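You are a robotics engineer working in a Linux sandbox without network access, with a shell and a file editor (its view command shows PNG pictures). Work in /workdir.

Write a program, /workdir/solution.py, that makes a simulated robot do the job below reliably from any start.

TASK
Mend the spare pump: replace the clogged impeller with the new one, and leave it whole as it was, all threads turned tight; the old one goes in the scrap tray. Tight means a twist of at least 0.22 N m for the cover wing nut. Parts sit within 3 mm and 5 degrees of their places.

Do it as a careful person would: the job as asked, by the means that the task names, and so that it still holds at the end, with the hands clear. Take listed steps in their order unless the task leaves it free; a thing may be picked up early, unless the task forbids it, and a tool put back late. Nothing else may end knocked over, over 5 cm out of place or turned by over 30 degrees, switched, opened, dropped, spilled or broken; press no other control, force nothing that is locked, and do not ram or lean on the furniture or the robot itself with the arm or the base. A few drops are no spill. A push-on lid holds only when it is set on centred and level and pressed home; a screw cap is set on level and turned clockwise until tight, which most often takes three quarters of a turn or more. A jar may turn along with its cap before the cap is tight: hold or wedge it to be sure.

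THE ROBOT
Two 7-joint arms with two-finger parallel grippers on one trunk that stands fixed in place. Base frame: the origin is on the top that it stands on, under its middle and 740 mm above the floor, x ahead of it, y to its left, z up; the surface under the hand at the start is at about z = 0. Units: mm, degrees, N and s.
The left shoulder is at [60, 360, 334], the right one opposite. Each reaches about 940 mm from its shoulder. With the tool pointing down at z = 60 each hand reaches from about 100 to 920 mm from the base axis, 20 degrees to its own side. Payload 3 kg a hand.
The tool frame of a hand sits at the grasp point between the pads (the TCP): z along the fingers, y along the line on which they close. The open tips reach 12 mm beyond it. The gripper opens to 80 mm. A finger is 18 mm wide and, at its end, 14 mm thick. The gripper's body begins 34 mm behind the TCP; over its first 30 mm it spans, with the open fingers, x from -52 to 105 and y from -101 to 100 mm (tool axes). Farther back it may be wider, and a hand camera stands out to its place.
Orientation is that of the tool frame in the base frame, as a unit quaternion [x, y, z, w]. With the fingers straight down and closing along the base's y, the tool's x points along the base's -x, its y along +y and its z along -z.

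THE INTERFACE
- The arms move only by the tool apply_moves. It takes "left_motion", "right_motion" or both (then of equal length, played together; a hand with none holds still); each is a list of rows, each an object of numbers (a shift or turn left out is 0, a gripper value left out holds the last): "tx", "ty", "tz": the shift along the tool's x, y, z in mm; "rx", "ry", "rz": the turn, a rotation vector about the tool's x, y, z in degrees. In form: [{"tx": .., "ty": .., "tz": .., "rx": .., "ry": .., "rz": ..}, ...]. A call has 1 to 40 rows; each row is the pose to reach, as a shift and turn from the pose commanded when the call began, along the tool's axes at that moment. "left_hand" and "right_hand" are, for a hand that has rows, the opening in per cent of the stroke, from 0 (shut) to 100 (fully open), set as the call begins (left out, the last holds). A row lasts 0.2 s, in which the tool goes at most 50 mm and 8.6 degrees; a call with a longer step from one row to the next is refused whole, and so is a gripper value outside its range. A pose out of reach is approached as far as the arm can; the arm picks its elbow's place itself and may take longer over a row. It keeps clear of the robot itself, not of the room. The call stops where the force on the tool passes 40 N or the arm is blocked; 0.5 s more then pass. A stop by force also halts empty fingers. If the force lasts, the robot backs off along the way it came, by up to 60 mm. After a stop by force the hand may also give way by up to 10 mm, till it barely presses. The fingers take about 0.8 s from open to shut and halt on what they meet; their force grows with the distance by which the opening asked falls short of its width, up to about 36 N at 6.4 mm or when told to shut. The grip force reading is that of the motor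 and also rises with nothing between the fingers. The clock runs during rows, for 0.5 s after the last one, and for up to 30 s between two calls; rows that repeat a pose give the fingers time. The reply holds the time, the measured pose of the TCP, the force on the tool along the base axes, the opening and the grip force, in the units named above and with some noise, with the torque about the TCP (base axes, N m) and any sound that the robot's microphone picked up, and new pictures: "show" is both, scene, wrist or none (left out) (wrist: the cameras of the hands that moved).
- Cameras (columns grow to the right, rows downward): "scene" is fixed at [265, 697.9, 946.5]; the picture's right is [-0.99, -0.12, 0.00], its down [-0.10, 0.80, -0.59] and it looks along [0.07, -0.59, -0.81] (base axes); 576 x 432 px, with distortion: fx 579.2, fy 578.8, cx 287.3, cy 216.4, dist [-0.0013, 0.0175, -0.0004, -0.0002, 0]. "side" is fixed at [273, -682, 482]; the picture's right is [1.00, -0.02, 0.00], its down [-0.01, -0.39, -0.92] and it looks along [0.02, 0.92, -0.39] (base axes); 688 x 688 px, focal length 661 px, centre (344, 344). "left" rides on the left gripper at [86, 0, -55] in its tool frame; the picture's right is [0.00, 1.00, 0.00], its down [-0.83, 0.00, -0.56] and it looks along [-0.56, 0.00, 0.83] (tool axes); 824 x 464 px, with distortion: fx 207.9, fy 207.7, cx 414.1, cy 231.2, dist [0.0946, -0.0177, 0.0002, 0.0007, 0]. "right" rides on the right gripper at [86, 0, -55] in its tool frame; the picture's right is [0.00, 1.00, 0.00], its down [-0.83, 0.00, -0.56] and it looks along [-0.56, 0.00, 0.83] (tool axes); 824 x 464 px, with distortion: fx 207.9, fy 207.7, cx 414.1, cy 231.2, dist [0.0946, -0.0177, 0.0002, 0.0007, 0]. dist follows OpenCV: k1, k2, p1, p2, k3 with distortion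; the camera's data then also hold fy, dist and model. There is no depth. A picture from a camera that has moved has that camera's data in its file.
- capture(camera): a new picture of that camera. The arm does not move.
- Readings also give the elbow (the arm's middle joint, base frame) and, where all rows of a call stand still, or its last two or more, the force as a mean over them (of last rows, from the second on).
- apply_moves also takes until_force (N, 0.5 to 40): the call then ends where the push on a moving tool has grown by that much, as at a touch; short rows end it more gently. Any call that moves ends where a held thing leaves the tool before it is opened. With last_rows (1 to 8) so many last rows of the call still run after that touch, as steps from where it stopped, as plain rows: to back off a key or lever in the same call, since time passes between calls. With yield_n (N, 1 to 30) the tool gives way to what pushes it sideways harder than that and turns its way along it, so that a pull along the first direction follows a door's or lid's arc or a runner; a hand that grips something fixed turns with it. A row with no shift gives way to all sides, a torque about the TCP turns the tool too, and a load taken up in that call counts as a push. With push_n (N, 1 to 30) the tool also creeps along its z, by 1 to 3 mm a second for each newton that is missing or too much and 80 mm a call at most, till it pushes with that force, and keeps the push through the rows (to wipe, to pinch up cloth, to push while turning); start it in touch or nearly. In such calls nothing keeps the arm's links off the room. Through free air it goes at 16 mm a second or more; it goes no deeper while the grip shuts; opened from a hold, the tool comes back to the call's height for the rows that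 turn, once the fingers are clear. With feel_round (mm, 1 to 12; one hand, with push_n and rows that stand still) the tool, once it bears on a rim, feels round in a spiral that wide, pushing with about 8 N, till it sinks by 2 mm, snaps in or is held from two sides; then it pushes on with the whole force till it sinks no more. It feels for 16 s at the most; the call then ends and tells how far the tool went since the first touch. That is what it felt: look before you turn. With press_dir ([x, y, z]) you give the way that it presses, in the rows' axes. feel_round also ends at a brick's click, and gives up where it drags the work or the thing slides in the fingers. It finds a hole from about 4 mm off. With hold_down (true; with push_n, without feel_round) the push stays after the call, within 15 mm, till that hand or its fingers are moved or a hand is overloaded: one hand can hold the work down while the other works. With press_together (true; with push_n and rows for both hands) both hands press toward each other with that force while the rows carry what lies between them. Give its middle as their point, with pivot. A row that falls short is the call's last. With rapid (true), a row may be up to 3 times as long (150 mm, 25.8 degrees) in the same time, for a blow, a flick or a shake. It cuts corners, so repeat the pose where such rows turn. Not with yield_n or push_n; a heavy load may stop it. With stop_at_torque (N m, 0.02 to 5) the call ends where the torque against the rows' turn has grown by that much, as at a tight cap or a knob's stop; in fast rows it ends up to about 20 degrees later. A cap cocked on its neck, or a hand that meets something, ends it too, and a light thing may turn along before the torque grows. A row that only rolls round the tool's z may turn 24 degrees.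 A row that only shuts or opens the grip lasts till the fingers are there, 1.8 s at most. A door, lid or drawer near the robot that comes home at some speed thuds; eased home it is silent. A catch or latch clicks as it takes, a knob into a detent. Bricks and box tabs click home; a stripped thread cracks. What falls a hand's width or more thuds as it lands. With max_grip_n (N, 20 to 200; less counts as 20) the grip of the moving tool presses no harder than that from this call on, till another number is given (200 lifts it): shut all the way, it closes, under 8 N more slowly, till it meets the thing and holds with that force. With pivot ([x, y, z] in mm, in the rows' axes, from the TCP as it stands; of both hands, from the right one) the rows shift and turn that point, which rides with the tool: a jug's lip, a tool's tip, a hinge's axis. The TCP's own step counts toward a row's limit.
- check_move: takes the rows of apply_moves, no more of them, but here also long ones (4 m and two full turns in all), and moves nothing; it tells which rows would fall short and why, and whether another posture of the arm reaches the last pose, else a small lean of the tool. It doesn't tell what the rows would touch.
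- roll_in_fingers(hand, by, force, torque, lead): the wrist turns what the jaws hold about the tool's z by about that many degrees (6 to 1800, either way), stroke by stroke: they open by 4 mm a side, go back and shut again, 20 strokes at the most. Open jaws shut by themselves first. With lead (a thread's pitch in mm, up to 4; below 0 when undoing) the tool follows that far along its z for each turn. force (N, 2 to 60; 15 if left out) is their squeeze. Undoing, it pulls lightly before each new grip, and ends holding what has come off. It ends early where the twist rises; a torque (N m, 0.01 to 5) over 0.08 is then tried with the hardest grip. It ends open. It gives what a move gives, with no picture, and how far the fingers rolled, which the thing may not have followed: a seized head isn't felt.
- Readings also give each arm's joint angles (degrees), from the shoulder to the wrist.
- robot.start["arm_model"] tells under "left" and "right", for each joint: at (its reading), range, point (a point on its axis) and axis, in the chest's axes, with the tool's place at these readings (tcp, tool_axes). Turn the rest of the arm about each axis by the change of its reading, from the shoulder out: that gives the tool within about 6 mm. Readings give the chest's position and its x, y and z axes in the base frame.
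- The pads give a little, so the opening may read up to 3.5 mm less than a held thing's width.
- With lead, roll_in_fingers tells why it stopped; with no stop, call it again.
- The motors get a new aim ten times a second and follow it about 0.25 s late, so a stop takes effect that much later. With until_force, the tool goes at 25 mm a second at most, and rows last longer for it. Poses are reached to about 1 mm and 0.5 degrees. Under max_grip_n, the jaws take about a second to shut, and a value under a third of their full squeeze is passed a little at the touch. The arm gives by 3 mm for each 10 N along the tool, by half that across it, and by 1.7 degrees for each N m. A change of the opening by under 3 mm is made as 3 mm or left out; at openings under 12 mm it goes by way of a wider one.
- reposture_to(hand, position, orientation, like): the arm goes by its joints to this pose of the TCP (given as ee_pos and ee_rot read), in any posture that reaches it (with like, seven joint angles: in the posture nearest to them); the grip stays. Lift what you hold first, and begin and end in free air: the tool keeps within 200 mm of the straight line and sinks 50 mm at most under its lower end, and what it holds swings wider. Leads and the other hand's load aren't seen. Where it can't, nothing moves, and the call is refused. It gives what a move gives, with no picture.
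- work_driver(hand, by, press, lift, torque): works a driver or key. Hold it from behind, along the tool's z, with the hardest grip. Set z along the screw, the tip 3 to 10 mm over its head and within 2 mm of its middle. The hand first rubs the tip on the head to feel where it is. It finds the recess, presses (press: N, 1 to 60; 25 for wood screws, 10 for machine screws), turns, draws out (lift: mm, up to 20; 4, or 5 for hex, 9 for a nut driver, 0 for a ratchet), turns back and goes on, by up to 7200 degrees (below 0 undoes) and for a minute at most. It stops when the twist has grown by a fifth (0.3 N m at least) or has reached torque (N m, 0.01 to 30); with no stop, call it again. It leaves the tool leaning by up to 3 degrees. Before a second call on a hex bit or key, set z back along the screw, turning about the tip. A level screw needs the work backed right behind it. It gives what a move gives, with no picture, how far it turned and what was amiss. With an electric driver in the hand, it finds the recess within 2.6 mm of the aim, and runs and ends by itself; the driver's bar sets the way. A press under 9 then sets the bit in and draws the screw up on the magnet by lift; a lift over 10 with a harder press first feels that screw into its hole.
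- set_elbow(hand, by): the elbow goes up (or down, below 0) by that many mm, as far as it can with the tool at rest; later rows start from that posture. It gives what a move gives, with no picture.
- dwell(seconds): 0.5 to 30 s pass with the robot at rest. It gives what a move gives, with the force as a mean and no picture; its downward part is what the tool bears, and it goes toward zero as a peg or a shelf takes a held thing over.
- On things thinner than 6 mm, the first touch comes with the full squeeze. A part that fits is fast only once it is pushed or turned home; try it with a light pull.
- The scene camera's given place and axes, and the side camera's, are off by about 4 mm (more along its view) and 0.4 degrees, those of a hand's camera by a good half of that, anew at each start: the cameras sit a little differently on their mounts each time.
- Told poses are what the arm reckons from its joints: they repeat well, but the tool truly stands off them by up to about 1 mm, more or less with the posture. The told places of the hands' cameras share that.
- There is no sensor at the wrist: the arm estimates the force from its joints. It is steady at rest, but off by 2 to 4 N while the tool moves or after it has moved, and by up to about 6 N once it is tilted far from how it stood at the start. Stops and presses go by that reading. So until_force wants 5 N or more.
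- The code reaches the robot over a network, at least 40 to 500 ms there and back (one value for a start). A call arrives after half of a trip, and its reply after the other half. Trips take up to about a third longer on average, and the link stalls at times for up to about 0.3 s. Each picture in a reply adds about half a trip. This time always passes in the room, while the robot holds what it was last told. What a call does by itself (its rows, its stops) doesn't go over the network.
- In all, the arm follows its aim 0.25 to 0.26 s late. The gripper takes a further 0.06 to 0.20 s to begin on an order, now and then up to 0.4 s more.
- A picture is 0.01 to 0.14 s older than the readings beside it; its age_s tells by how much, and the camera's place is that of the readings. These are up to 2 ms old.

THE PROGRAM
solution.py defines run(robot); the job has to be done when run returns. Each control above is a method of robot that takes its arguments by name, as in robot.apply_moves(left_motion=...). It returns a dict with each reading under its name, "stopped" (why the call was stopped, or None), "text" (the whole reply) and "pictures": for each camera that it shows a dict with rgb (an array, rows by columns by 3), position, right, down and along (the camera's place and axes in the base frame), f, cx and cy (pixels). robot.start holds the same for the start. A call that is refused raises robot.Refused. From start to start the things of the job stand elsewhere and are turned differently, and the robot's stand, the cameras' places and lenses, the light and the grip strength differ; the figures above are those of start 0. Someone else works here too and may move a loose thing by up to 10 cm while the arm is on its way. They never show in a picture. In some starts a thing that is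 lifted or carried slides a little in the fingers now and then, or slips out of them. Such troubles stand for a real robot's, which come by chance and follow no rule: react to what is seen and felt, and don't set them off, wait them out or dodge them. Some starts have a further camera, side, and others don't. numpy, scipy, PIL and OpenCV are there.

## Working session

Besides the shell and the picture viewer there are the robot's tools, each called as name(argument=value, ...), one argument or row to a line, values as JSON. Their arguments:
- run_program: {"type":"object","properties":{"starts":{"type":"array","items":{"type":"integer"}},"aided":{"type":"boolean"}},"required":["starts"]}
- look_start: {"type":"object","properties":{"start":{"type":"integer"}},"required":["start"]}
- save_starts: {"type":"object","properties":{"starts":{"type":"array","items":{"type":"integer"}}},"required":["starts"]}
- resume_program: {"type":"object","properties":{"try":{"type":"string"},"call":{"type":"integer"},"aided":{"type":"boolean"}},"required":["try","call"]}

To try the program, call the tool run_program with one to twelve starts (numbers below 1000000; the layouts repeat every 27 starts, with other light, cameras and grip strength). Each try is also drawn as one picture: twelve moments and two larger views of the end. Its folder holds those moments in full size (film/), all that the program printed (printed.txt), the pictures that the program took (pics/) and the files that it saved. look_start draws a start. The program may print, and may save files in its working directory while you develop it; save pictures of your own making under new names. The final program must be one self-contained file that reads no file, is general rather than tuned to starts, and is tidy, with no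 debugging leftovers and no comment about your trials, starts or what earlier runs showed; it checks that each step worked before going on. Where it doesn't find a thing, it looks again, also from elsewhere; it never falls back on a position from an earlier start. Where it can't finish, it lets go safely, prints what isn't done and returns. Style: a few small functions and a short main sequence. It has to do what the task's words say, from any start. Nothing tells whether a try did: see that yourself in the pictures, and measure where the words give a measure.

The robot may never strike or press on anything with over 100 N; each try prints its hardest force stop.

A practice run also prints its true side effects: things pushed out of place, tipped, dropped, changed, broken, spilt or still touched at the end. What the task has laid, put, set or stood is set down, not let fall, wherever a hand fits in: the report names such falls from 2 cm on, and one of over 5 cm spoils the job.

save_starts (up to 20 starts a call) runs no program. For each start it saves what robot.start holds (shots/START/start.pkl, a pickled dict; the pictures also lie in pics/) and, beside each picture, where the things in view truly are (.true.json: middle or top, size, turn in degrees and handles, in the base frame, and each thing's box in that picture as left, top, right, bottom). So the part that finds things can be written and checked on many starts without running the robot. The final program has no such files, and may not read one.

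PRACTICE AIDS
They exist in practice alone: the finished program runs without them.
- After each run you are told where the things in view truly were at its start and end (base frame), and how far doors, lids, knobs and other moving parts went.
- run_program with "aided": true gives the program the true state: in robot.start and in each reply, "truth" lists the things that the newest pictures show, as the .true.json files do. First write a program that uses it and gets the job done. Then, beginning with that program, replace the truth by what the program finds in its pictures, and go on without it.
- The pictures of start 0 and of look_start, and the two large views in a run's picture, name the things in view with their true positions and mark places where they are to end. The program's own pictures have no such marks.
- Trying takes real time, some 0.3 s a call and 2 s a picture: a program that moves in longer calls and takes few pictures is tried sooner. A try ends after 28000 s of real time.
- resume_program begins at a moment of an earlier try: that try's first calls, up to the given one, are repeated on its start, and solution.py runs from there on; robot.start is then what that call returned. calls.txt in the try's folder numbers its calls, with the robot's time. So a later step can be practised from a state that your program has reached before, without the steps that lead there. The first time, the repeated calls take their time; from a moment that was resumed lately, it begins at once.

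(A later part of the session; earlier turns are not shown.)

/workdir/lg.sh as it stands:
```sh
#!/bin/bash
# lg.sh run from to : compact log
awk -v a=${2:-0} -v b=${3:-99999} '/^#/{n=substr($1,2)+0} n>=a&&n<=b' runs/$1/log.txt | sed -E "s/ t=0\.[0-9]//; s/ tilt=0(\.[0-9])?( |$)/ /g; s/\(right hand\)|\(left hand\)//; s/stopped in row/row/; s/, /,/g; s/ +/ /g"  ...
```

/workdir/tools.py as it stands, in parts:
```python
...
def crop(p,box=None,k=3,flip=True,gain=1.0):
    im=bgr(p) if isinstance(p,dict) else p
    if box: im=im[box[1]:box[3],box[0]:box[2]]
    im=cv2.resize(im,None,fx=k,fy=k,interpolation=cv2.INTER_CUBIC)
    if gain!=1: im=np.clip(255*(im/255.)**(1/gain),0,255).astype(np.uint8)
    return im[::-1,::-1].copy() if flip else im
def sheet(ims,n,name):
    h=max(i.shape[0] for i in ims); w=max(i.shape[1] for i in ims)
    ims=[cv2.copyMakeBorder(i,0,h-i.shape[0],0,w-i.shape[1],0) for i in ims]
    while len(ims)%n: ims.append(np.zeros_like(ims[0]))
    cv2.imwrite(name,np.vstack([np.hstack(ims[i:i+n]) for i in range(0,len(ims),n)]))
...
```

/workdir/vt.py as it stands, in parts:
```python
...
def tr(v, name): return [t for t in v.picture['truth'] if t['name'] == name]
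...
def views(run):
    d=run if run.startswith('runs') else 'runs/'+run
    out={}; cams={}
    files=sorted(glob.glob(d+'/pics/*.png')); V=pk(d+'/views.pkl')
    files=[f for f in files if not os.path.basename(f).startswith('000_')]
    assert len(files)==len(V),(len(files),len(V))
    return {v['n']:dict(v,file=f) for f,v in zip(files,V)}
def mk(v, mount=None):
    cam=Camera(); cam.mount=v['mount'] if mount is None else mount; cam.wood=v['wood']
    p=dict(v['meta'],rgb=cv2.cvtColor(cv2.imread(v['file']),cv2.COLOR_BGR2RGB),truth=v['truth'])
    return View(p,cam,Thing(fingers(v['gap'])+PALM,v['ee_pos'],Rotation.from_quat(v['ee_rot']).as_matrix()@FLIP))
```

```bash
cd /workdir && cat src/c_arm.py dev/hook.py
```

```text
# ---------------------------------------------------------------- moving

FLIP = np.diag([-1.0, 1.0, -1.0])
LOW, HIGH = 180, 300
STOWED = [-125, 30, 0, 85, 0, 65, 0]


class Trouble(Exception):
    """A step didn't work."""


class Arm:
    """Moves are reckoned from the measured pose, so that each one makes up for what the last fell short."""

    def __init__(self, robot, side):
        self.robot, self.side, self.state, self.camera = robot, side, robot.start, Camera()
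        self.inward = 90 if side == 'right' else -90
        self.axes = self.hand.axes
        self.shoulder = np.array([60, -4 * self.inward, 0])

    def read(self, name):
        return np.array(self.state[f'{self.side}_{name}'], float)

    @property
    def hand(self):
        axes = Rotation.from_quat(self.read('ee_rot')).as_matrix() @ FLIP
        return Thing(fingers(self.read('finger_gap')) + PALM, self.read('ee_pos'), axes)

    def outward(self, place):
        """The level direction from the shoulder to a place."""
        way = (place - self.shoulder) * [1, 1, 0]
        return way / np.linalg.norm(way)

    def angles(self, axes):
        """Lean and yaw of an orientation, with the yaw counted as the wrist can turn."""
        lean = np.cross(up(1), axes[:, 2])
        lean *= Thing([], axes=axes).tilt / max(np.linalg.norm(lean), 1e-9)
        return lean + up(fold(Thing([], axes=spin(-lean) @ axes).yaw, self.inward, 360))

    def rows(self, poses):
        hand = self.hand
        return [np.r_[hand.local(pos) @ FLIP, Rotation.from_matrix(hand.axes.T @ axes).as_rotvec(degrees=True) @ FLIP]
                for pos, axes in poses]

    def path(self, start, end, step=40):
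        a, b = (np.r_[pos, self.angles(axes)] for pos, axes in (start, end))
        count = int(max(np.linalg.norm((b - a)[:3]) / step, np.linalg.norm((b - a)[3:]) / 8)) + 1
        return [(p[:3], spin([p[3], p[4], 0]) @ turn(p[5])) for p in np.linspace(a, b, count + 1)[1:]]

    def motion(self, rows):
        return {f'{self.side}_motion': [dict(zip(('tx', 'ty', 'tz', 'rx', 'ry', 'rz'), map(float, r))) for r in rows]}

    def reaches(self, *poses):
        here = (self.hand.pos, self.hand.axes)
        way = [p for a, b in zip((here, *poses), poses) for p in self.path(a, b, 100)[::-6][::-1]]
        return 'every row' in self.robot.check_move(**self.motion(self.rows(way)))['text']

    def play(self, rows, gap=None, **options):
        """Runs rows in the tool's axes; tells why they were stopped, if they were."""
        if gap is not None:
            options[f'{self.side}_hand'] = float(gap / 0.8)
        self.state = self.robot.apply_moves(**self.motion(rows), **options)
        return self.state['stopped']

    def go(self, pos, axes=None, within=4.0, gap=None):
        """Goes straight to a pose through free air."""
        axes = self.axes = self.axes if axes is None else axes
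        for _ in range(5):
            way = self.path((self.hand.pos, self.hand.axes), (pos, axes))
            if self.play(self.rows(way[:20] + way[:20][-1:] * (within < 1)), gap):
                raise Trouble(self.state['stopped'])
            if len(way) <= 20 and np.linalg.norm(self.hand.pos - pos) < within:
                return
        if np.linalg.norm(self.hand.pos - pos) > within + 1:
            raise Trouble(f"the {self.side} arm can't reach {np.round(pos)}")

    def push(self, depth, force=6, step=2):
        """Goes down (or up, below 0) till the force has grown by so much; tells whether it did."""
        count = int(min(abs(depth) / step, 39)) + 1
        way = np.r_[up(-depth) @ self.hand.axes @ FLIP, 0, 0, 0]
        return bool(self.play([way * k / count for k in range(1, count + 1)], until_force=force))

    def roll(self, yaw, rise=0.0, rest=0):
        count, self.axes = int(abs(yaw) / 15) + 1, self.axes @ turn(yaw)
        return self.play([np.array([0, 0, -rise, 0, 0, -yaw]) * min(1, k / count) for k in range(1, count + rest + 1)])

    def grip(self, gap):
        self.play([np.zeros(6)], gap)

    def look(self):
        self.play([np.zeros(6)], show='wrist')
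        return View(self.state['pictures'][self.side], self.camera, self.hand)

    def stow(self):
        """Swings the arm out to its own side, away from the work."""
        model = self.robot.start['arm_model'][self.side]
        pos, axes = np.array(model['tcp'], float), np.array(model['tool_axes']).T
        for angle, at, axis, point in list(zip(STOWED, model['at'], model['axis'], model['point']))[::-1]:
            swing = spin(np.array(axis) * (angle - at))
            pos, axes = swing @ (pos - point) + point, swing @ axes
        self.state = self.robot.reposture_to(
            hand=self.side, position=(pos + self.robot.start['chest position']).tolist(),
            orientation=Rotation.from_matrix(axes).as_quat().tolist(), like=STOWED)


# ================= development hook (not part of the final program)
import pickle, json, time, traceback, sys, os
np.set_printoptions(suppress=True, precision=1, linewidth=250)
_LOG = open('log.txt', 'w'); _S = dict(n=0, truth=[], pic=0, views=[])
def log(*a): print(*a, file=_LOG, flush=True)
def _who():
    names = [f.name for f in traceback.extract_stack()[:-2] if f.name not in ('play', 'call', '<module>', 'run', '_run', 'wrapped', '<lambda>', '<listcomp>')]
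    return '>'.join(names[-3:])
class _Robot:
    def __init__(s, r): s.r, s.start, s.Refused = r, r.start, r.Refused
    def __getattr__(s, name):
        def call(**kw):
            res = getattr(s.r, name)(**kw); _S['n'] += 1
            if name == 'check_move':
                if 'every row' not in res['text']: log('   check', res['text'].split('(row')[1][:70])
                return res
            side = kw.get('hand') or ('left' if 'left_motion' in kw else 'right')
            if res.get('truth') is not None and res.get('pictures'): _S['truth'] = res['truth']
            if side + '_ee_pos' not in res: return res
            g = lambda k: res[side + '_' + k]
            h = Thing([], axes=Rotation.from_quat(g('ee_rot')).as_matrix() @ FLIP)
            extra = [l[:160] for l in res['text'].split('\n') if l and not l.startswith(('left_', 'right_', 'chest', 'time_s', 'right joints allow', 'left joints allow', 'Picture', 'picture'))]
            extra = [l.replace('the force on the tool changed by as much as was asked', 'TOUCH').split('; the commanded')[0] for l in extra]
            log(f"#{_S['n']} {res['time_s']:.1f} {_who()} p={g('ee_pos')} y={h.yaw:.1f} t={h.tilt:.1f} F={g('force')} Mz={g('moment')[2]} gap={g('finger_gap')}", extra or '')
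            for cam, p in (res.get('pictures') or {}).items():
                _S['pic'] += 1
                b = _S.get('bench')
                _S['views'].append(dict(n=_S['n'], cam=cam, ee_pos=g('ee_pos'), ee_rot=g('ee_rot'), gap=g('finger_gap'), truth=res.get('truth'), who=_who(),
                    meta={k: v for k, v in p.items() if k != 'rgb'}, mount=b.arm.camera.mount.copy() if b and b.arm else np.zeros(6), wood=b.arm.camera.wood if b and b.arm else None))
            return res
        return call
_NAMES = {'pump': 'pump cover', 'scrap tray': 'scrap', 'cover': 'pump cover', 'wing nut': 'cover wing nut'}
def _truth(part):
    c = [t for t in _S['truth'] if t['name'] == _NAMES.get(part.name, part.name)]
    if not c or (part.name == 'pump' and part.shape is not CLOSED_PUMP): return ''
    t = min(c, key=lambda t: np.linalg.norm(np.array(t.get('centre', t.get('top'))[:2]) - part.pos[:2]))
    p = np.r_[t.get('centre', t.get('top'))[:2], t.get('foot_top_z', [0])[0] - 80 * (part.name == 'pump')]
    off = {'pump': 90, 'cover': 90}.get(part.name, 21.8 if 'imp' in part.name else 0)
    e = part.pos - p
    return f"err={e} eyaw={fold(part.yaw - t['yaw'] - off, 0, part.period or 1):.0f} tilt={t.get('tilt')}" + (' !!' if np.abs(e).max() > 2.5 or t.get('tilt', 0) > 2 else '')
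_fit = fit
def fit(thing, views, slack, *a, **k):
    q = _fit(thing, views, slack, *a, **k)
    if isinstance(thing, Part): log(f"      FIT {thing.name} q={q:.2f} at {thing.pos} yaw={thing.yaw:.1f} tilt={thing.tilt:.1f}", _truth(thing), 'mount', np.round(views[0].camera.mount, 2).tolist()) if k.get('calibrate') else log(f"      FIT {thing.name} q={q:.2f} at {thing.pos} yaw={thing.yaw:.1f} tilt={thing.tilt:.1f}", _truth(thing))
    return q
_init = Bench.__init__
def _binit(s, robot): _init(s, robot); _S['bench'] = s
Bench.__init__ = _binit
_run = run
def run(robot):
    t0 = time.process_time()
    try: _run(_Robot(robot))
    except Exception:
        log(traceback.format_exc()); print('FAILED', traceback.format_exc()[-400:])
    pickle.dump(_S['views'], open('views.pkl', 'wb'))
    log('END cpu', round(time.process_time() - t0))
```

```bash
cd /workdir && cat src/d_job.py
```

```text
# ---------------------------------------------------------------- finding and handling parts

GOOD = 0.6
ON_A_TOP, IN_FINGERS, ON_A_STUD = (20, 20, 0, 0, 0, 20), (5, 0.3, 0, 0, 0, 3), (0.3, 0.3, 3, 0, 0, 20)
LOOKOUTS = [(300, -150, 1), (420, 0, 0), (300, 200, 1), (350, 300, 0), (350, -250, 0), (300, 100, 2)]


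class Bench:
    """The working arm, and what it knows of the things before it."""

    def __init__(self, robot):
        self.robot, self.room, self.arm = robot, Room(), None
        self.pump = Part('pump', CLOSED_PUMP, 'teal', 56, 90, 180)
        self.tray = Part('scrap tray', TRAY, 'red', 70, 12, 180)
        self.cover = Part('cover', cover_shape(0), 'teal', 56, 14, 180, 42.5, 38, 64, (0, 0, 80))
        self.cap = Part('shaft cap', [Tube(10.4, 0, 15.6)], 'red', 11, 10, 0, 13.2, 20.5, 40, (0, 0, 96.5))
        self.old, self.new = (Part(name, IMPELLER, colour, 36, 6, 60, 29.5, 21, 38, (0, 0, 66))
                              for name, colour in (('clogged impeller', 'wood'), ('new impeller', 'brass')))
        self.nuts = [Part('wing nut', NUT, 'black', 12, 10, 180, 13.5, 16, 28, (0, y, 94)) for y in (68, -68)]
        self.parts = [self.pump, self.tray, self.cover, self.cap, self.old, self.new, *self.nuts]
        self.held = self.grasp = None

    def others(self, part):
        """The things that may hide a part or stand in its way."""
        twins = {self.pump, self.cover} if self.pump.shape is CLOSED_PUMP else set()
        same = twins if part in twins else {part, self.tray if part.host is self.tray else part}
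        return [p for p in self.parts if p.host and p not in same]

    def travel(self, pos, axes, gap=None):
        """Takes the hand to a pose by way of a height that clears all between."""
        arm, here = self.arm, self.arm.hand
        if np.linalg.norm((pos - here.pos)[:2]) > 25 or abs(arm.angles(axes)[2] - arm.angles(here.axes)[2]) > 20:
            height = LOW if self.room.is_low(np.linspace(here.pos, pos, 12), self.pump) else HIGH
            if here.pos[2] < height - 10:
                arm.go(np.r_[here.pos[:2], height])
            if pos[2] < height - 10:
                arm.go(np.r_[pos[:2], height], axes, gap=gap)
        arm.go(pos, axes, gap=gap)

    def look(self):
        view = self.arm.look()
        if self.held:
            self.held.pos, self.held.axes = view.hand.world(self.grasp.pos), view.hand.axes @ self.grasp.axes
        elif view.hand.pos[2] > LOW - 10:
            self.room.carve(view)
        return view

    def refit(self, part, view, slack=ON_A_TOP, reaches=(3, 2, 1.2, 1)):
        """Fits a part where it is thought to be, and takes along what rides on it; tells whether it is there."""
        before = Thing([], part.pos, part.axes)
        slack = (*slack[:5], slack[5] if part.period else 0)
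        if fit(part, [view], slack, self.others(part), reaches) < GOOD:
            part.pos, part.axes = before.pos, before.axes
            return False
        self.carry_riders(part, before)
        return True

    def carry_riders(self, host, before):
        for part in self.parts:
            if part.host is host:
                part.pos, part.axes = host.world(before.local(part.pos)), host.axes @ before.axes.T @ part.axes

    def recognise(self, part, view, places):
        """Tries the part at these places, turned every way, and keeps the best fit if that is good."""
        before, tries = Thing([], part.pos, part.axes), []
        others = [p for p in self.others(part) if p.host is not part]
        for place in places:
            for yaw in range(0, part.period + 1, 12):
                trial = Thing(part.shape, place, turn(before.yaw + yaw))
                slide(trial, view, others, 6 + part.radius / 4)
                tries.append((fit(trial, [view], ON_A_TOP, others, (4, 2, 1.2)), trial))
        if tries:
            best = max(tries, key=lambda t: t[0])[1]
            part.pos, part.axes = best.pos, turn(fold(best.yaw, before.yaw, part.period or 1))
            self.carry_riders(part, before)
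            if self.refit(part, view):
                return True
            moved, part.pos, part.axes = Thing([], part.pos, part.axes), before.pos, before.axes
            self.carry_riders(part, moved)
        return False

    def guesses(self, part, views):
        """Places where the views suggest the part, leaving out those of its like."""
        like = [p for p in self.parts if p.host and p is not part and p.colour == part.colour and p.host is not part]
        return [place for place in blobs(views, part, 4)
                if all(np.linalg.norm((place - p.pos)[:2]) > p.radius for p in like)]

    def measure_tray(self, view, places):
        for place in places:
            pos, yaw, sides = footprint(view, 'red', place, 26)
            if np.abs(sides - [150, 120]).max() < 14:
                self.tray.pos, self.tray.axes = pos, turn(yaw)
                return True
        return False

    def inspect(self, part, place):
        """Looks for the part from above a place; tells whether it is found."""
        place = np.r_[place[:2], 0]
        spots = [np.maximum(place - back * self.arm.outward(place), [200, -999, 0]) for back in (0, 80, -80, 160)]
        poses = [(spot + up(z), turn(self.arm.inward)) for spot in spots for z in (LOW + part.level, HIGH)
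                 if z == HIGH or self.pump.host and self.room.is_low(spot[None], self.pump)]
        pose = next(filter(self.arm.reaches, poses), None)
        if not pose:
            return False
        self.travel(*pose)
        view = self.look()
        near = [p for p in self.guesses(part, [view]) if np.linalg.norm(p - place) < 150]
        if part is self.tray:
            return self.measure_tray(view, near)
        return bool(part.host) and self.refit(part, view) or self.recognise(part, view, near)

    def locate(self, part, views=()):
        """Finds a part that stands on the bench: where it was last seen, or else by looking round."""
        found, views, tried = part.host and self.inspect(part, part.pos), list(views), []
        lookouts = [(np.array([x, y * self.arm.inward / 90, 400]), turn(k * self.arm.inward)) for x, y, k in LOOKOUTS]
        while not found:
            fresh = [p for p in (self.guesses(part, views) if views else [])
                     if all(np.linalg.norm(p - t) > 60 for t in tried)][:1]
            if fresh and len(tried) < len(views):
                tried += fresh
                found = self.inspect(part, fresh[0])
            elif not lookouts:
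                raise Trouble(f'the {part.name} is nowhere to be seen')
            elif self.arm.reaches(lookout := lookouts.pop(0)):
                self.travel(*lookout)
                views.append(self.look())
        part.host = 'bench'

    def survey(self):
        """Looks over the bench with both hands, picks the arm that faces the pump, and finds everything."""
        arms = [Arm(self.robot, side) for side in ('left', 'right')]
        for arm in arms:
            arm.go(np.r_[arm.hand.pos[:2], 400])
        for arm in sorted(arms, key=lambda a: a.hand.pos[1] * a.inward, reverse=True):
            arm.go(np.array([300, -230 * np.sign(arm.inward), 400]), turn(arm.inward))
        views = [arm.look() for arm in arms]
        for view in views:
            self.room.carve(view)
        places = self.guesses(self.pump, views)
        self.arm, idle = arms if places and places[0][1] < 0 else arms[::-1]
        idle.stow()
        self.locate(self.pump, views)
        for part in (self.cover, self.cap, self.old, *self.nuts):
            part.host, part.pos = self.pump, self.pump.world(part.seat)
            part.axes = self.pump.axes @ turn(90 * (part in self.nuts))
        self.calibrate()
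        self.locate(self.tray, views)
        self.locate(self.new, views)

    def calibrate(self):
        """Learns how the camera sits on the hand from views of the pump from several sides."""
        for _ in range(3):
            views, before = [], Thing([], self.pump.pos, self.pump.axes)
            for height, yaw in ((300, 0), (LOW, -80), (LOW, 0), (LOW, 80)):
                pose = self.pump.pos + up(height), turn(self.arm.inward + yaw)
                if self.arm.reaches(pose):
                    self.arm.go(*pose)
                    views.append(self.look())
            score = len(views) > 2 and fit(self.pump, views, ON_A_TOP, self.nuts, (5, 3, 2, 1.2, 1), calibrate=True)
            self.carry_riders(self.pump, before)
            if score > 0.75:
                return
            self.arm.camera.mount = np.zeros(6)
            self.locate(self.pump)
        raise Trouble("the pump can't be measured")

    def hand_points(self, gap):
        points = grid(range(-108, 55, 6), range(-102, 103, 6), range(-12, 48, 6)).reshape(-1, 3)
        return points[Thing(fingers(gap) + PALM + BRACKETS).holds(points, 0.5)]

    def first_reached(self, poses, sweep=0):
        """The first of these poses of the hand that the arm can go down to, and turn at by the sweep."""
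        for pos, axes in poses:
            if self.arm.reaches((np.r_[pos[:2], LOW], axes), (pos, axes), (pos, turn(sweep) @ axes)):
                return pos, axes
        raise Trouble(f"the arm can't get at {np.round(poses[0][0])}")

    def by_room(self, part, pos, yaws, lean=np.eye(3)):
        """Poses of the hand round a part at a place, first those of these yaws that leave it most room."""
        room = self.room.distances([p for p in self.others(part) if p is not self.tray or part is not self.held], part)
        points, yaws = self.hand_points(part.opening), [fold(yaw, self.arm.inward, 360) for yaw in yaws]
        merit = {yaw: min(room(points @ (lean @ turn(yaw)).T + pos).min(), 20) - 0.02 * abs(yaw - self.arm.inward) for yaw in yaws}
        return [(pos, lean @ turn(yaw)) for yaw in sorted(yaws, key=merit.get, reverse=True)]

    def free_spot(self, part):
        """A pose of the hand at which it can set the part on the bench, with room to spare, near the pump."""
        room = self.room.distances(self.others(part))
        spots = grid(range(220, 540, 20), range(-500, 501, 20), [part.grip]).reshape(-1, 3)
        merit = np.minimum(room(spots * [1, 1, 0]) - part.radius, 70) - 0.08 * np.linalg.norm(spots - self.pump.pos, axis=1)
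        points = self.hand_points(part.opening)
        poses = [(spot, turn(self.arm.inward + yaw)) for spot in spots[np.argsort(-merit)[:150]] for yaw in (0, -45, 45)]
        roomy = [(pos, axes) for pos, axes in poses if room(points @ axes.T + pos).min() > 20]
        return self.first_reached(roomy or poses)

    def close_on(self, part, axes, slack=ON_A_TOP):
        """Lowers the open hand round the part, looking as it goes, and shuts it; tells whether it holds the part."""
        arm = self.arm
        self.travel(part.pos + up(part.grip + 28), axes, part.opening)
        if not self.refit(part, self.look(), slack):
            return False
        arm.go(part.pos + up(part.grip + 25), axes, 0.9)
        arm.push(arm.hand.pos[2] - part.pos[2] - part.grip, 8, 5)
        if arm.hand.pos[2] > part.pos[2] + part.grip + 2 or not self.refit(part, self.look(), slack):
            return False
        arm.go(part.pos + up(part.grip), axes, 0.6)
        arm.grip(0)
        if abs(arm.read('finger_gap') - part.width) > 2.5:
            arm.grip(part.opening)
            return False
        self.held = part
        self.grasp = Thing([], arm.hand.local(part.pos), arm.hand.axes.T @ part.axes)
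        return True

    def check_grasp(self, view):
        """Measures how the held part sits in the fingers."""
        if not self.refit(self.held, view, IN_FINGERS):
            raise Trouble(f'the {self.held.name} is not held as it was')
        self.grasp = Thing([], view.hand.local(self.held.pos), view.hand.axes.T @ self.held.axes)

    def let_go(self, host, rise=35):
        part, hand = self.held, self.arm.hand
        part.pos, part.axes = hand.world(self.grasp.pos), turn(Thing([], axes=hand.axes @ self.grasp.axes).yaw)
        part.host, self.held = host, None
        self.arm.grip(part.opening)
        self.arm.go(self.arm.hand.pos + up(rise))

    def pick_up(self, part):
        """Takes a part from the bench."""
        for _ in range(4):
            self.locate(part)
            yaws = part.yaw + np.array([0, 180]) if part in self.nuts else range(0, 360, 10)
            if self.close_on(part, self.first_reached(self.by_room(part, part.pos + up(part.grip), yaws))[1]):
                part.host = 'hand'
                return
        raise Trouble(f"the {part.name} can't be picked up")

    def set_down(self, pos, axes, host, floor=0):
        """Stands the held part on a top, from a pose of the hand."""
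        part, arm = self.held, self.arm
        self.travel(pos + up(45), axes)
        self.check_grasp(self.look())
        touch = arm.hand.pos[2] - part.outline()[:, 2].min() + floor + 6 * (part is self.cover)
        arm.go(np.r_[pos[:2], touch + 6], axes)
        for _ in range(3):
            if arm.hand.pos[2] > touch + 1.5:
                arm.push(10)
        self.let_go(host)
        part.pos[2] = floor
        if not self.refit(part, self.look(), reaches=(6, 3, 1.5, 1)):
            self.locate(part)

    def lay_aside(self):
        self.set_down(*self.free_spot(self.held), 'bench')

    def watch_pump(self, place, axes, gap=None):
        """Brings the hand to a place in the pump's frame, and makes sure of the pump from there."""
        for _ in range(3):
            self.travel(self.pump.world(place), axes, gap)
            view = self.look()
            if self.refit(self.pump, view):
                return view
            self.locate(self.pump)
        raise Trouble("the pump can't be seen well enough")

    def take_off(self, part, rise, force):
        """Grips a part on the pump and draws it straight off."""
        for _ in range(3):
            axes = turn(self.arm.inward)
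            view = self.watch_pump(part.seat + up(part.grip + 45), axes, part.opening)
            if self.recognise(part, view, [part.pos]) and self.close_on(part, axes):
                if not self.arm.push(-rise, force, 3) or not self.arm.push(-rise, force, 3):
                    part.host = 'hand'
                    return
                self.let_go(self.pump)
        raise Trouble(f"the {part.name} doesn't come off")

    def put_on(self, part, yaw, entry, depth):
        """Lowers the held part over its pin, whose tip it meets at the entry height, till its foot is at the depth."""
        arm = self.arm
        for _ in range(3):
            axes = turn(self.pump.yaw + yaw - self.grasp.yaw)
            place = np.r_[part.seat[:2], entry]
            self.check_grasp(self.watch_pump(place + up(12 - self.grasp.pos[2]), axes))
            axes = turn(self.pump.yaw + yaw - self.grasp.yaw)
            arm.go(self.pump.world(place + up(3)) - axes @ self.grasp.pos, axes, 0.4)
            arm.push(entry - depth + 7)
            if arm.hand.world(self.grasp.pos)[2] > depth + 1.6:
                arm.play([np.zeros(6)] * 3, push_n=10, feel_round=4)
            if arm.hand.world(self.grasp.pos)[2] < depth + 1.6:
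                return
        raise Trouble(f"the {part.name} doesn't go on")


# ---------------------------------------------------------------- wing nuts

PITCH, THREAD, TIGHT = 1.25, 7.0, 0.75


def view_nut(bench, nut):
    """Measures the height and the turn of a nut on its stud."""
    ring = [bench.pump.world(nut.seat + up(25)) + 30 * turn(a)[:, 0] for a in range(0, 360, 60)]
    turns = [turn(bench.arm.inward * k) for k in (1, 1.2, 1.35, 0.8, 0.65, 1.5)]
    axes = next((axes for axes in turns if bench.arm.reaches(*[(pos, axes) for pos in ring])), turns[0])
    for _ in range(3):
        view = bench.watch_pump(nut.seat + up(55), axes, nut.opening)
        trials = [Thing(NUT, bench.pump.world(nut.seat + up(z)), turn(yaw)) for z in (1, 6) for yaw in range(0, 180, 20)]
        best = max(trials, key=lambda t: fit(t, [view], ON_A_STUD, bench.others(nut)))
        nut.pos, nut.axes = best.pos, best.axes
        if bench.refit(nut, view, ON_A_STUD):
            return nut.pos[2] - nut.seat[2]
    raise Trouble("a wing nut isn't to be seen on its stud")


def crank(bench, nut, angle):
    """Spins the nut by stirring its wings round with the shut fingers; tells whether it met resistance."""
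    arm, way = bench.arm, np.sign(angle)
    axes, centre = turn(arm.hand.yaw), bench.pump.world(nut.seat)

    def at(push):
        """The pose at which a corner of the fingers bears on the middle of a wing that is turned so far."""
        wing = nut.yaw + way * (push - 8)
        corner = np.sign(turn(wing - 50 * way)[:, 0] @ axes) * [9, 15, 0]
        rise = max(nut.pos[2] - centre[2] + way * push / 360 * PITCH, 0)
        return centre + 13.5 * turn(wing)[:, 0] + axes @ corner + up(rise + 24), axes

    arm.go(at(-28)[0] + up(28), axes, 0.9, gap=0)
    if arm.push(28, 8, 5) and arm.hand.pos[2] > at(-28)[0][2] + 3:
        return True
    pushes = np.linspace(0, abs(angle), int(abs(angle) / 27) + 2)
    for lot in np.array_split(pushes, len(pushes) // 40 + 1):
        stopped = arm.play(arm.rows([at(push) for push in lot]), until_force=12)
        if stopped:
            break
    last = min(lot, key=lambda push: np.linalg.norm(at(push)[0] - arm.hand.pos))
    arm.go(np.r_[at(last - 28)[0][:2], arm.hand.pos[2]])
    arm.go(arm.hand.pos + up(28))
    return bool(stopped)


def grip_nut(bench, nut, sweep):
    """Shuts the hand on the nut's hub, turned so that the wrist can go on by the sweep."""
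    near = bench.arm.inward - sweep / 2
    yaws = [fold(nut.yaw, near, 180) + half + skew for skew in (0, 8, -8, 16, -16) for half in (0, 180, -180)]
    poses = [(nut.pos + up(nut.grip), turn(yaw)) for yaw in yaws if abs(yaw - near) < 130]
    return bench.close_on(nut, bench.first_reached(poses, sweep)[1], ON_A_STUD)


def unscrew(bench, nut):
    """Loosens a nut, spins it to the end of its thread and lifts it off."""
    arm, stuck = bench.arm, True
    for _ in range(8):
        height = view_nut(bench, nut)
        if stuck and height < 1.2:
            if grip_nut(bench, nut, 75):
                arm.roll(75, 0.2)
                bench.let_go(bench.pump)
                stuck = False
        elif stuck or height < THREAD - 0.6:
            angle = max((THREAD + 0.6 - height) / PITCH * 360, 180)
            stuck = crank(bench, nut, fold(arm.inward * 1.4 - nut.yaw, angle, 180))
        elif grip_nut(bench, nut, 0):
            stuck = arm.push(-8, 7)
            if not stuck:
                nut.host = 'hand'
                return
            bench.let_go(bench.pump)
    raise Trouble("a wing nut doesn't come off")


def start_thread(bench, nut):
    """Sets the held nut on its stud and turns it till a light pull shows that the thread has taken."""
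    arm, tip = bench.arm, nut.seat[2] + THREAD
    yaws = [arm.inward + 85 + k for k in (0, 15, -15, 30, -30, -45, -60, -90)]
    for _ in range(3):
        pos, axes = bench.first_reached([(bench.pump.world(nut.seat + up(20)), turn(yaw)) for yaw in yaws], -85)
        bench.put_on(nut, Thing([], axes=axes @ bench.grasp.axes).yaw - bench.pump.yaw, 105, tip)
        arm.roll(0, -1)
        arm.roll(-85, -0.3)
        if arm.push(-6, 6):
            bench.let_go(bench.pump)
            return
    raise Trouble("a wing nut doesn't take its thread")


def wrench(bench, nut):
    """Turns the gripped nut clockwise in small steps; tells whether the twist rose to a tight nut's."""
    arm = bench.arm
    arm.roll(0, rest=3)
    aim, idle, twists = arm.hand.yaw, arm.read('moment')[2], [0.0]
    while len(twists) < 17 and np.mean(twists[-2:]) < TIGHT and not arm.roll(-5, rest=2):
        aim -= 5
        twists.append((fold(arm.hand.yaw - aim, 0, 360) / 1.7 + arm.read('moment')[2] - idle) / 2)
    arm.roll(4)
    bench.let_go(bench.pump)
    return np.mean(twists[-2:]) >= TIGHT


def run_down(bench, nut):
    for _ in range(5):
        height = view_nut(bench, nut)
        if crank(bench, nut, -(max(height, 0) / PITCH + 1.5) * 360) and view_nut(bench, nut) < 1:
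            return
    raise Trouble("a wing nut doesn't run down to the cover")


def tighten(bench, nut):
    for _ in range(4):
        view_nut(bench, nut)
        if grip_nut(bench, nut, -75) and wrench(bench, nut):
            return
    raise Trouble("a wing nut doesn't get tight")


# ---------------------------------------------------------------- the job

def open_pump(bench):
    for nut in bench.nuts:
        unscrew(bench, nut)
        bench.lay_aside()
    bench.take_off(bench.cover, 36, 20)
    bench.pump.shape = OPEN_PUMP
    bench.lay_aside()
    bench.take_off(bench.cap, 15, 40)
    bench.lay_aside()


def scrap_impeller(bench):
    old, tray = bench.old, bench.tray
    bench.locate(tray)
    bench.take_off(old, 42, 20)
    bench.phase = old.yaw - bench.pump.yaw
    middle, outward = tray.pos + up(4 + old.grip), bench.arm.outward(tray.pos)
    near_end = middle - tray.axes @ (np.sign(outward @ tray.axes) * [22, 10, 0])
    poses = [pose for pos, lean in ((middle, 0), (near_end, 0), (near_end, 10), (near_end, 18), (near_end, 26))
             for pose in bench.by_room(old, pos, range(0, 360, 15), spin(lean * np.cross(outward, up(1))))[:8]]
    bench.set_down(*bench.first_reached(poses), tray, 4)


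def fit_impeller(bench):
    bench.pick_up(bench.new)
    bench.put_on(bench.new, fold(bench.phase, bench.arm.inward + bench.grasp.yaw - bench.pump.yaw, 60), 105, 66)
    bench.let_go(bench.pump)


def fit_cap(bench):
    arm, cap = bench.arm, bench.cap
    bench.pick_up(cap)
    bench.put_on(cap, arm.inward + bench.grasp.yaw - bench.pump.yaw, 105, 97.5)
    for force in (22, 30, 38):
        arm.push(14, force, 1)
        if 'snap' in arm.state['text']:
            break
    bench.let_go(bench.pump)


def fit_cover(bench):
    bench.pick_up(bench.cover)
    bench.put_on(bench.cover, 0, 101, 80)
    bench.let_go(bench.pump)
    bench.pump.shape = CLOSED_PUMP


def fit_nuts(bench):
    for nut in bench.nuts:
        bench.pick_up(nut)
        start_thread(bench, nut)
        run_down(bench, nut)
    for nut in bench.nuts:
        tighten(bench, nut)


STEPS = [Bench.survey, open_pump, scrap_impeller, fit_impeller, fit_cap, fit_cover, fit_nuts]


def run(robot):
    bench = Bench(robot)
    for step in STEPS:
        step(bench)
    bench.arm.go(bench.arm.hand.pos + up(120))
```

```bash
cd /workdir && ./lg.sh 021_start25 | tail -32; echo; ./lg.sh 021_start0 | grep -E "crank|view_nut|FIT wing" | grep -E "TOUCH|FIT|stop" | head -60
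```

```text
#100 192.9 grip_nut>close_on>push p=[294.4,-132.8,114.8] y=-132.1 F=[-0.7,0.7,-1.4] Mz=0.31 gap=28.1 
#101 194.0 close_on>look>look p=[294.5,-132.9,115.1] y=-132.1 F=[-0.7,0.7,-1.4] Mz=0.32 gap=28.1 
 FIT wing nut q=0.91 at [ 294.4 -133.1 101.5] yaw=47.5 err=[-0.6 -1.1 0.5] eyaw=-0 
#102 195.5 grip_nut>close_on>go p=[294.4,-133.0,115.1] y=-132.1 F=[0.7,0.9,-1.6] Mz=0.18 gap=28.1 
#103 197.1 grip_nut>close_on>grip p=[294.2,-132.7,114.9] y=-131.8 F=[-0.2,2.2,-0.4] Mz=0.09 gap=16.1 
#104 199.0 open_pump>unscrew>push p=[294.7,-133.2,123.0] y=-131.7 F=[-1.4,1.1,-2.4] Mz=-0.07 gap=16.1 
#106 200.8 set_down>travel>go p=[294.2,-132.9,180.8] y=-131.8 F=[0.0,0.6,-1.1] Mz=-0.04 gap=15.2 
#107 203.1 set_down>travel>go p=[299.7,-380.7,179.0] y=-135.0 F=[-0.7,0.2,-0.5] Mz=-0.04 gap=15.2 
#108 205.2 set_down>travel>go p=[299.6,-380.0,58.4] y=-135.0 F=[-1.9,0.5,-2.0] Mz=0.14 gap=15.2 
#109 206.3 set_down>look>look p=[299.6,-379.8,58.3] y=-135.0 F=[-1.9,0.4,-2.0] Mz=0.12 gap=15.2 
 FIT wing nut q=0.38 at [ 300.3 -379.9 44.9] yaw=42.3 err=[-0.7 -0.9 -0.1] eyaw=18 
Traceback (most recent call last):
 File "solution.py",line 1008,in run
 try: _run(_Robot(robot))
 ~~~~^^^^^^^^^^^^^^^
 File "solution.py",line 953,in run
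 step(bench)
 ~~~~^^^^^^^
 File "solution.py",line 894,in open_pump
 bench.lay_aside()
 ~~~~~~~~~~~~~~~^^
 File "solution.py",line 728,in lay_aside
 self.set_down(*self.free_spot(self.held),'bench')
 ~~~~~~~~~~~~~^^^^^^^^^^^^^^^^^^^^^^^^^^^^^^^^^^^^^
 File "solution.py",line 716,in set_down
 self.check_grasp(self.look())
 ~~~~~~~~~~~~~~~~^^^^^^^^^^^^^
 File "solution.py",line 692,in check_grasp
 raise Trouble(f'the {self.held.name} is not held as it was')
<run_path>.Trouble: the wing nut is not held as it was

END cpu 6

 FIT wing nut q=0.80 at [245.3 217.5 93.6] yaw=89.8 err=[ 0.3 -0.5 -0.4] eyaw=-0 
 FIT wing nut q=0.81 at [245. 217.5 93.4] yaw=90.4 err=[ 0. -0.5 -0.6] eyaw=0 
 FIT wing nut q=0.87 at [245. 217.4 93.6] yaw=90.4 err=[ 0. -0.6 -0.4] eyaw=0 
 FIT wing nut q=0.78 at [245. 217.5 93.6] yaw=142.4 err=[-0. -0.5 -0.4] eyaw=-1 
 FIT wing nut q=0.90 at [245.3 217.4 101.3] yaw=117.9 err=[ 0.3 -0.6 0.3] eyaw=-1 
 FIT wing nut q=0.94 at [245.3 217.4 101. ] yaw=118.2 err=[ 0.3 -0.6 0. ] eyaw=-1 
 FIT wing nut q=0.89 at [245.3 217.3 101.2] yaw=118.4 err=[ 0.3 -0.7 0.2] eyaw=-1 
 FIT wing nut q=0.85 at [260.3 320.1 44.7] yaw=45.9 err=[ 0.3 -0.9 -0.3] eyaw=-0 
 FIT wing nut q=0.88 at [260.1 319.4 0. ] yaw=46.3 err=[ 0.1 -0.6 0. ] eyaw=-1 
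 FIT wing nut q=0.83 at [245.1 80.6 94.2] yaw=90.1 err=[ 0.1 -1.4 0.2] eyaw=0 
 FIT wing nut q=0.85 at [244.9 80.6 94.3] yaw=90.5 err=[-0.1 -1.4 0.3] eyaw=1 
 FIT wing nut q=0.85 at [245. 80.6 94. ] yaw=90.1 err=[-0. -1.4 0. ] eyaw=0 
 FIT wing nut q=0.75 at [244.8 80.8 94.5] yaw=-16.2 err=[-0.2 -1.2 0.5] eyaw=-0 
 FIT wing nut q=0.91 at [245.2 80.6 102.2] yaw=118.6 err=[ 0.2 -1.4 1.2] eyaw=-0 
 FIT wing nut q=0.93 at [245.5 80.9 102.1] yaw=118.7 err=[ 0.5 -1.1 1.1] eyaw=-0 
 FIT wing nut q=0.86 at [245.5 80.9 101.9] yaw=118.6 err=[ 0.5 -1.1 0.9] eyaw=-0 
 FIT wing nut q=0.89 at [ 458.7 -160.9 45.2] yaw=90.2 err=[-0.3 -1.9 1.2] eyaw=0 
 FIT wing nut q=0.91 at [ 461.2 -159.3 0. ] yaw=89.6 err=[ 0.2 -0.3 0. ] eyaw=-0 
 FIT wing nut q=0.83 at [260.2 319.6 -0. ] yaw=46.5 err=[ 0.2 -0.4 -0. ] eyaw=-1 
```

```bash
cd /workdir && cat vt.py tools.py | head -120; ls runs/021_start25 runs/021_start25/pics | head -50
```

```text
from tools import *
import time
exec(open('/workdir/src/a_vision.py').read()); exec(open('/workdir/src/b_parts.py').read())
np.set_printoptions(suppress=True, precision=2, linewidth=200)
FLIP = np.diag([-1., 1, -1])
def view(f, cam, gap=80):
    p = pk(f); return View(p, cam, Thing(fingers(p.get('gap', gap)) + PALM, p['ee_pos'], Rotation.from_quat(p['ee_rot']).as_matrix() @ FLIP))
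def tr(v, name): return [t for t in v.picture['truth'] if t['name'] == name]
def overlay(v, things, k=4, box=None, pad=15, gain=1.4, size=None):
    pts = []
    for t in things:
        p, w = t.edges(v, [o for o in things if o is not t]); pts.append(v.project(t.world(p)))
    pts = np.vstack(pts)
    if box is None: box = np.r_[np.maximum(pts.min(0) - pad, 0), np.minimum(pts.max(0) + pad, [824, 464])].astype(int)
    if size: k = size / max(box[2] - box[0], box[3] - box[1])
    im = crop(v.picture, tuple(box), k, False, gain)
    for u in (pts - box[:2] + 0.5) * k - 0.5: cv2.circle(im, tuple(np.round(u * 16).astype(int)), 20, (255, 0, 255), -1, cv2.LINE_AA, 4)
    return im[::-1, ::-1].copy()
def views(run):
    d=run if run.startswith('runs') else 'runs/'+run
    out={}; cams={}
    files=sorted(glob.glob(d+'/pics/*.png')); V=pk(d+'/views.pkl')
    files=[f for f in files if not os.path.basename(f).startswith('000_')]
    assert len(files)==len(V),(len(files),len(V))
    return {v['n']:dict(v,file=f) for f,v in zip(files,V)}
def mk(v, mount=None):
    cam=Camera(); cam.mount=v['mount'] if mount is None else mount; cam.wood=v['wood']
    p=dict(v['meta'],rgb=cv2.cvtColor(cv2.imread(v['file']),cv2.COLOR_BGR2RGB),truth=v['truth'])
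    return View(p,cam,Thing(fingers(v['gap'])+PALM,v['ee_pos'],Rotation.from_quat(v['ee_rot']).as_matrix()@FLIP))
import pickle, json, numpy as np, cv2, glob, os
def load(s): return pickle.load(open(f'/workdir/shots/{s}/start.pkl','rb'))
def truth(s): return json.load(open(f'/workdir/shots/{s}/pics/000_scene.true.json'))['things']
def pk(p): return pickle.load(open(p,'rb'))
def bgr(p): return cv2.cvtColor(p['rgb'],cv2.COLOR_RGB2BGR)
def crop(p,box=None,k=3,flip=True,gain=1.0):
    im=bgr(p) if isinstance(p,dict) else p
    if box: im=im[box[1]:box[3],box[0]:box[2]]
    im=cv2.resize(im,None,fx=k,fy=k,interpolation=cv2.INTER_CUBIC)
    if gain!=1: im=np.clip(255*(im/255.)**(1/gain),0,255).astype(np.uint8)
    return im[::-1,::-1].copy() if flip else im
def sheet(ims,n,name):
    h=max(i.shape[0] for i in ims); w=max(i.shape[1] for i in ims)
    ims=[cv2.copyMakeBorder(i,0,h-i.shape[0],0,w-i.shape[1],0) for i in ims]
    while len(ims)%n: ims.append(np.zeros_like(ims[0]))
    cv2.imwrite(name,np.vstack([np.hstack(ims[i:i+n]) for i in range(0,len(ims),n)]))
def proj(p,X):
    X=np.asarray(X,float); d=X-p['position']
    z=d@p['along']; x=d@p['right']/z; y=d@p['down']/z
    k1,k2,p1,p2,k3=p.get('dist',[0]*5); r2=x*x+y*y; g=1+k1*r2+k2*r2**2+k3*r2**3
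    return np.stack([p['cx']+p['f']*(x*g+2*p1*x*y+p2*(r2+2*x*x)),p['cy']+p.get('fy',p['f'])*(y*g+p1*(r2+2*y*y)+2*p2*x*y)],-1)
def ortho(p,c,z,half,res=0.2,grid=10,gain=1.4,ax=((0,-1,0),(-1,0,0))):
    s=np.arange(-half,half+res/2,res); U,V=np.meshgrid(s,s)
    X=np.r_[c[:2],z]+U[...,None]*np.array(ax[0])+V[...,None]*np.array(ax[1])
    uv=proj(p,X).astype(np.float32)
    im=cv2.remap(bgr(p),uv[...,0],uv[...,1],cv2.INTER_CUBIC)
    im=np.clip(255*(im/255.)**(1/gain),0,255).astype(np.uint8)
    if grid:
        o=im.copy()
        for g in np.arange(-(half//grid)*grid,half+1,grid):
            k=int(round((g+half)/res)); col=(0,255,255) if g==0 else (255,255,255)
            cv2.line(o,(k,0),(k,len(s)),col,1); cv2.line(o,(0,k),(len(s),k),col,1)
        im=cv2.addWeighted(im,.7,o,.3,0)
    return im
runs/021_start25:
calls.txt
film
film.png
log.txt
pics
printed.txt
solution.py
views.pkl

runs/021_start25/pics:
000_left.json
000_left.png
000_right.json
000_right.png
000_scene.json
000_scene.png
000_side.json
000_side.png
006_left.json
006_left.png
007_right.json
007_right.png
013_left.json
013_left.png
017_left.json
017_left.png
021_left.json
021_left.png
024_left.json
024_left.png
028_left.json
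028_left.png
035_left.json
035_left.png
040_left.json
040_left.png
045_left.json
045_left.png
048_left.json
048_left.png
053_left.json
053_left.png
067_left.json
067_left.png
081_left.json
081_left.png
087_left.json
087_left.png
091_left.json
```

```bash
cd /workdir && cat > t9.py <<'E'
from vt import *
V=views('021_start25')
ims=[]
for n in (101,109):
    v=mk(V[n]); print(tr(v,'cover wing nut'))
    ims.append(crop(v.picture,(314,150,514,350),3,True,1.5))
sheet(ims,2,'v/a.png')
E
python3 t9.py; cat runs/021_start25/printed.txt | tail -5; grep -n "" runs/021_start25/calls.txt | sed -n 100,112p | cut -c1-200
```

```text
[{'name': 'cover wing nut', 'centre': [295.0, -132.0, 113.0], 'size': [39.0, 17.0, 23.0], 'yaw': 48.0, 'tilt': 0, 'foot_top_z': [101.0, 124.0]}, {'name': 'cover wing nut', 'centre': [295.0, -268.0, 105.0], 'size': [39.0, 17.0, 23.0], 'yaw': -90.0, 'tilt': 0, 'foot_top_z': [94.0, 116.0]}]
[{'name': 'cover wing nut', 'centre': [301.0, -379.0, 56.0], 'size': [39.0, 17.0, 23.0], 'yaw': 24.0, 'tilt': 0, 'foot_top_z': [45.0, 67.0]}, {'name': 'cover wing nut', 'centre': [295.0, -268.0, 105.0], 'size': [39.0, 17.0, 23.0], 'yaw': -90.0, 'tilt': 0, 'foot_top_z': [94.0, 116.0]}]
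    ~~~~~~~~~~~~~~~~^^^^^^^^^^^^^
  File "solution.py", line 692, in check_grasp
    raise Trouble(f'the {self.held.name} is not held as it was')
<run_path>.Trouble: the wing nut is not held as it was

100:100 192.9 s apply_moves
101:101 194.0 s apply_moves
102:102 195.5 s apply_moves
103:103 197.1 s apply_moves
104:104 199.0 s apply_moves
105:105 199.5 s check_move
106:106 200.8 s apply_moves
107:107 203.1 s apply_moves
108:108 205.2 s apply_moves
109:109 206.3 s apply_moves
```

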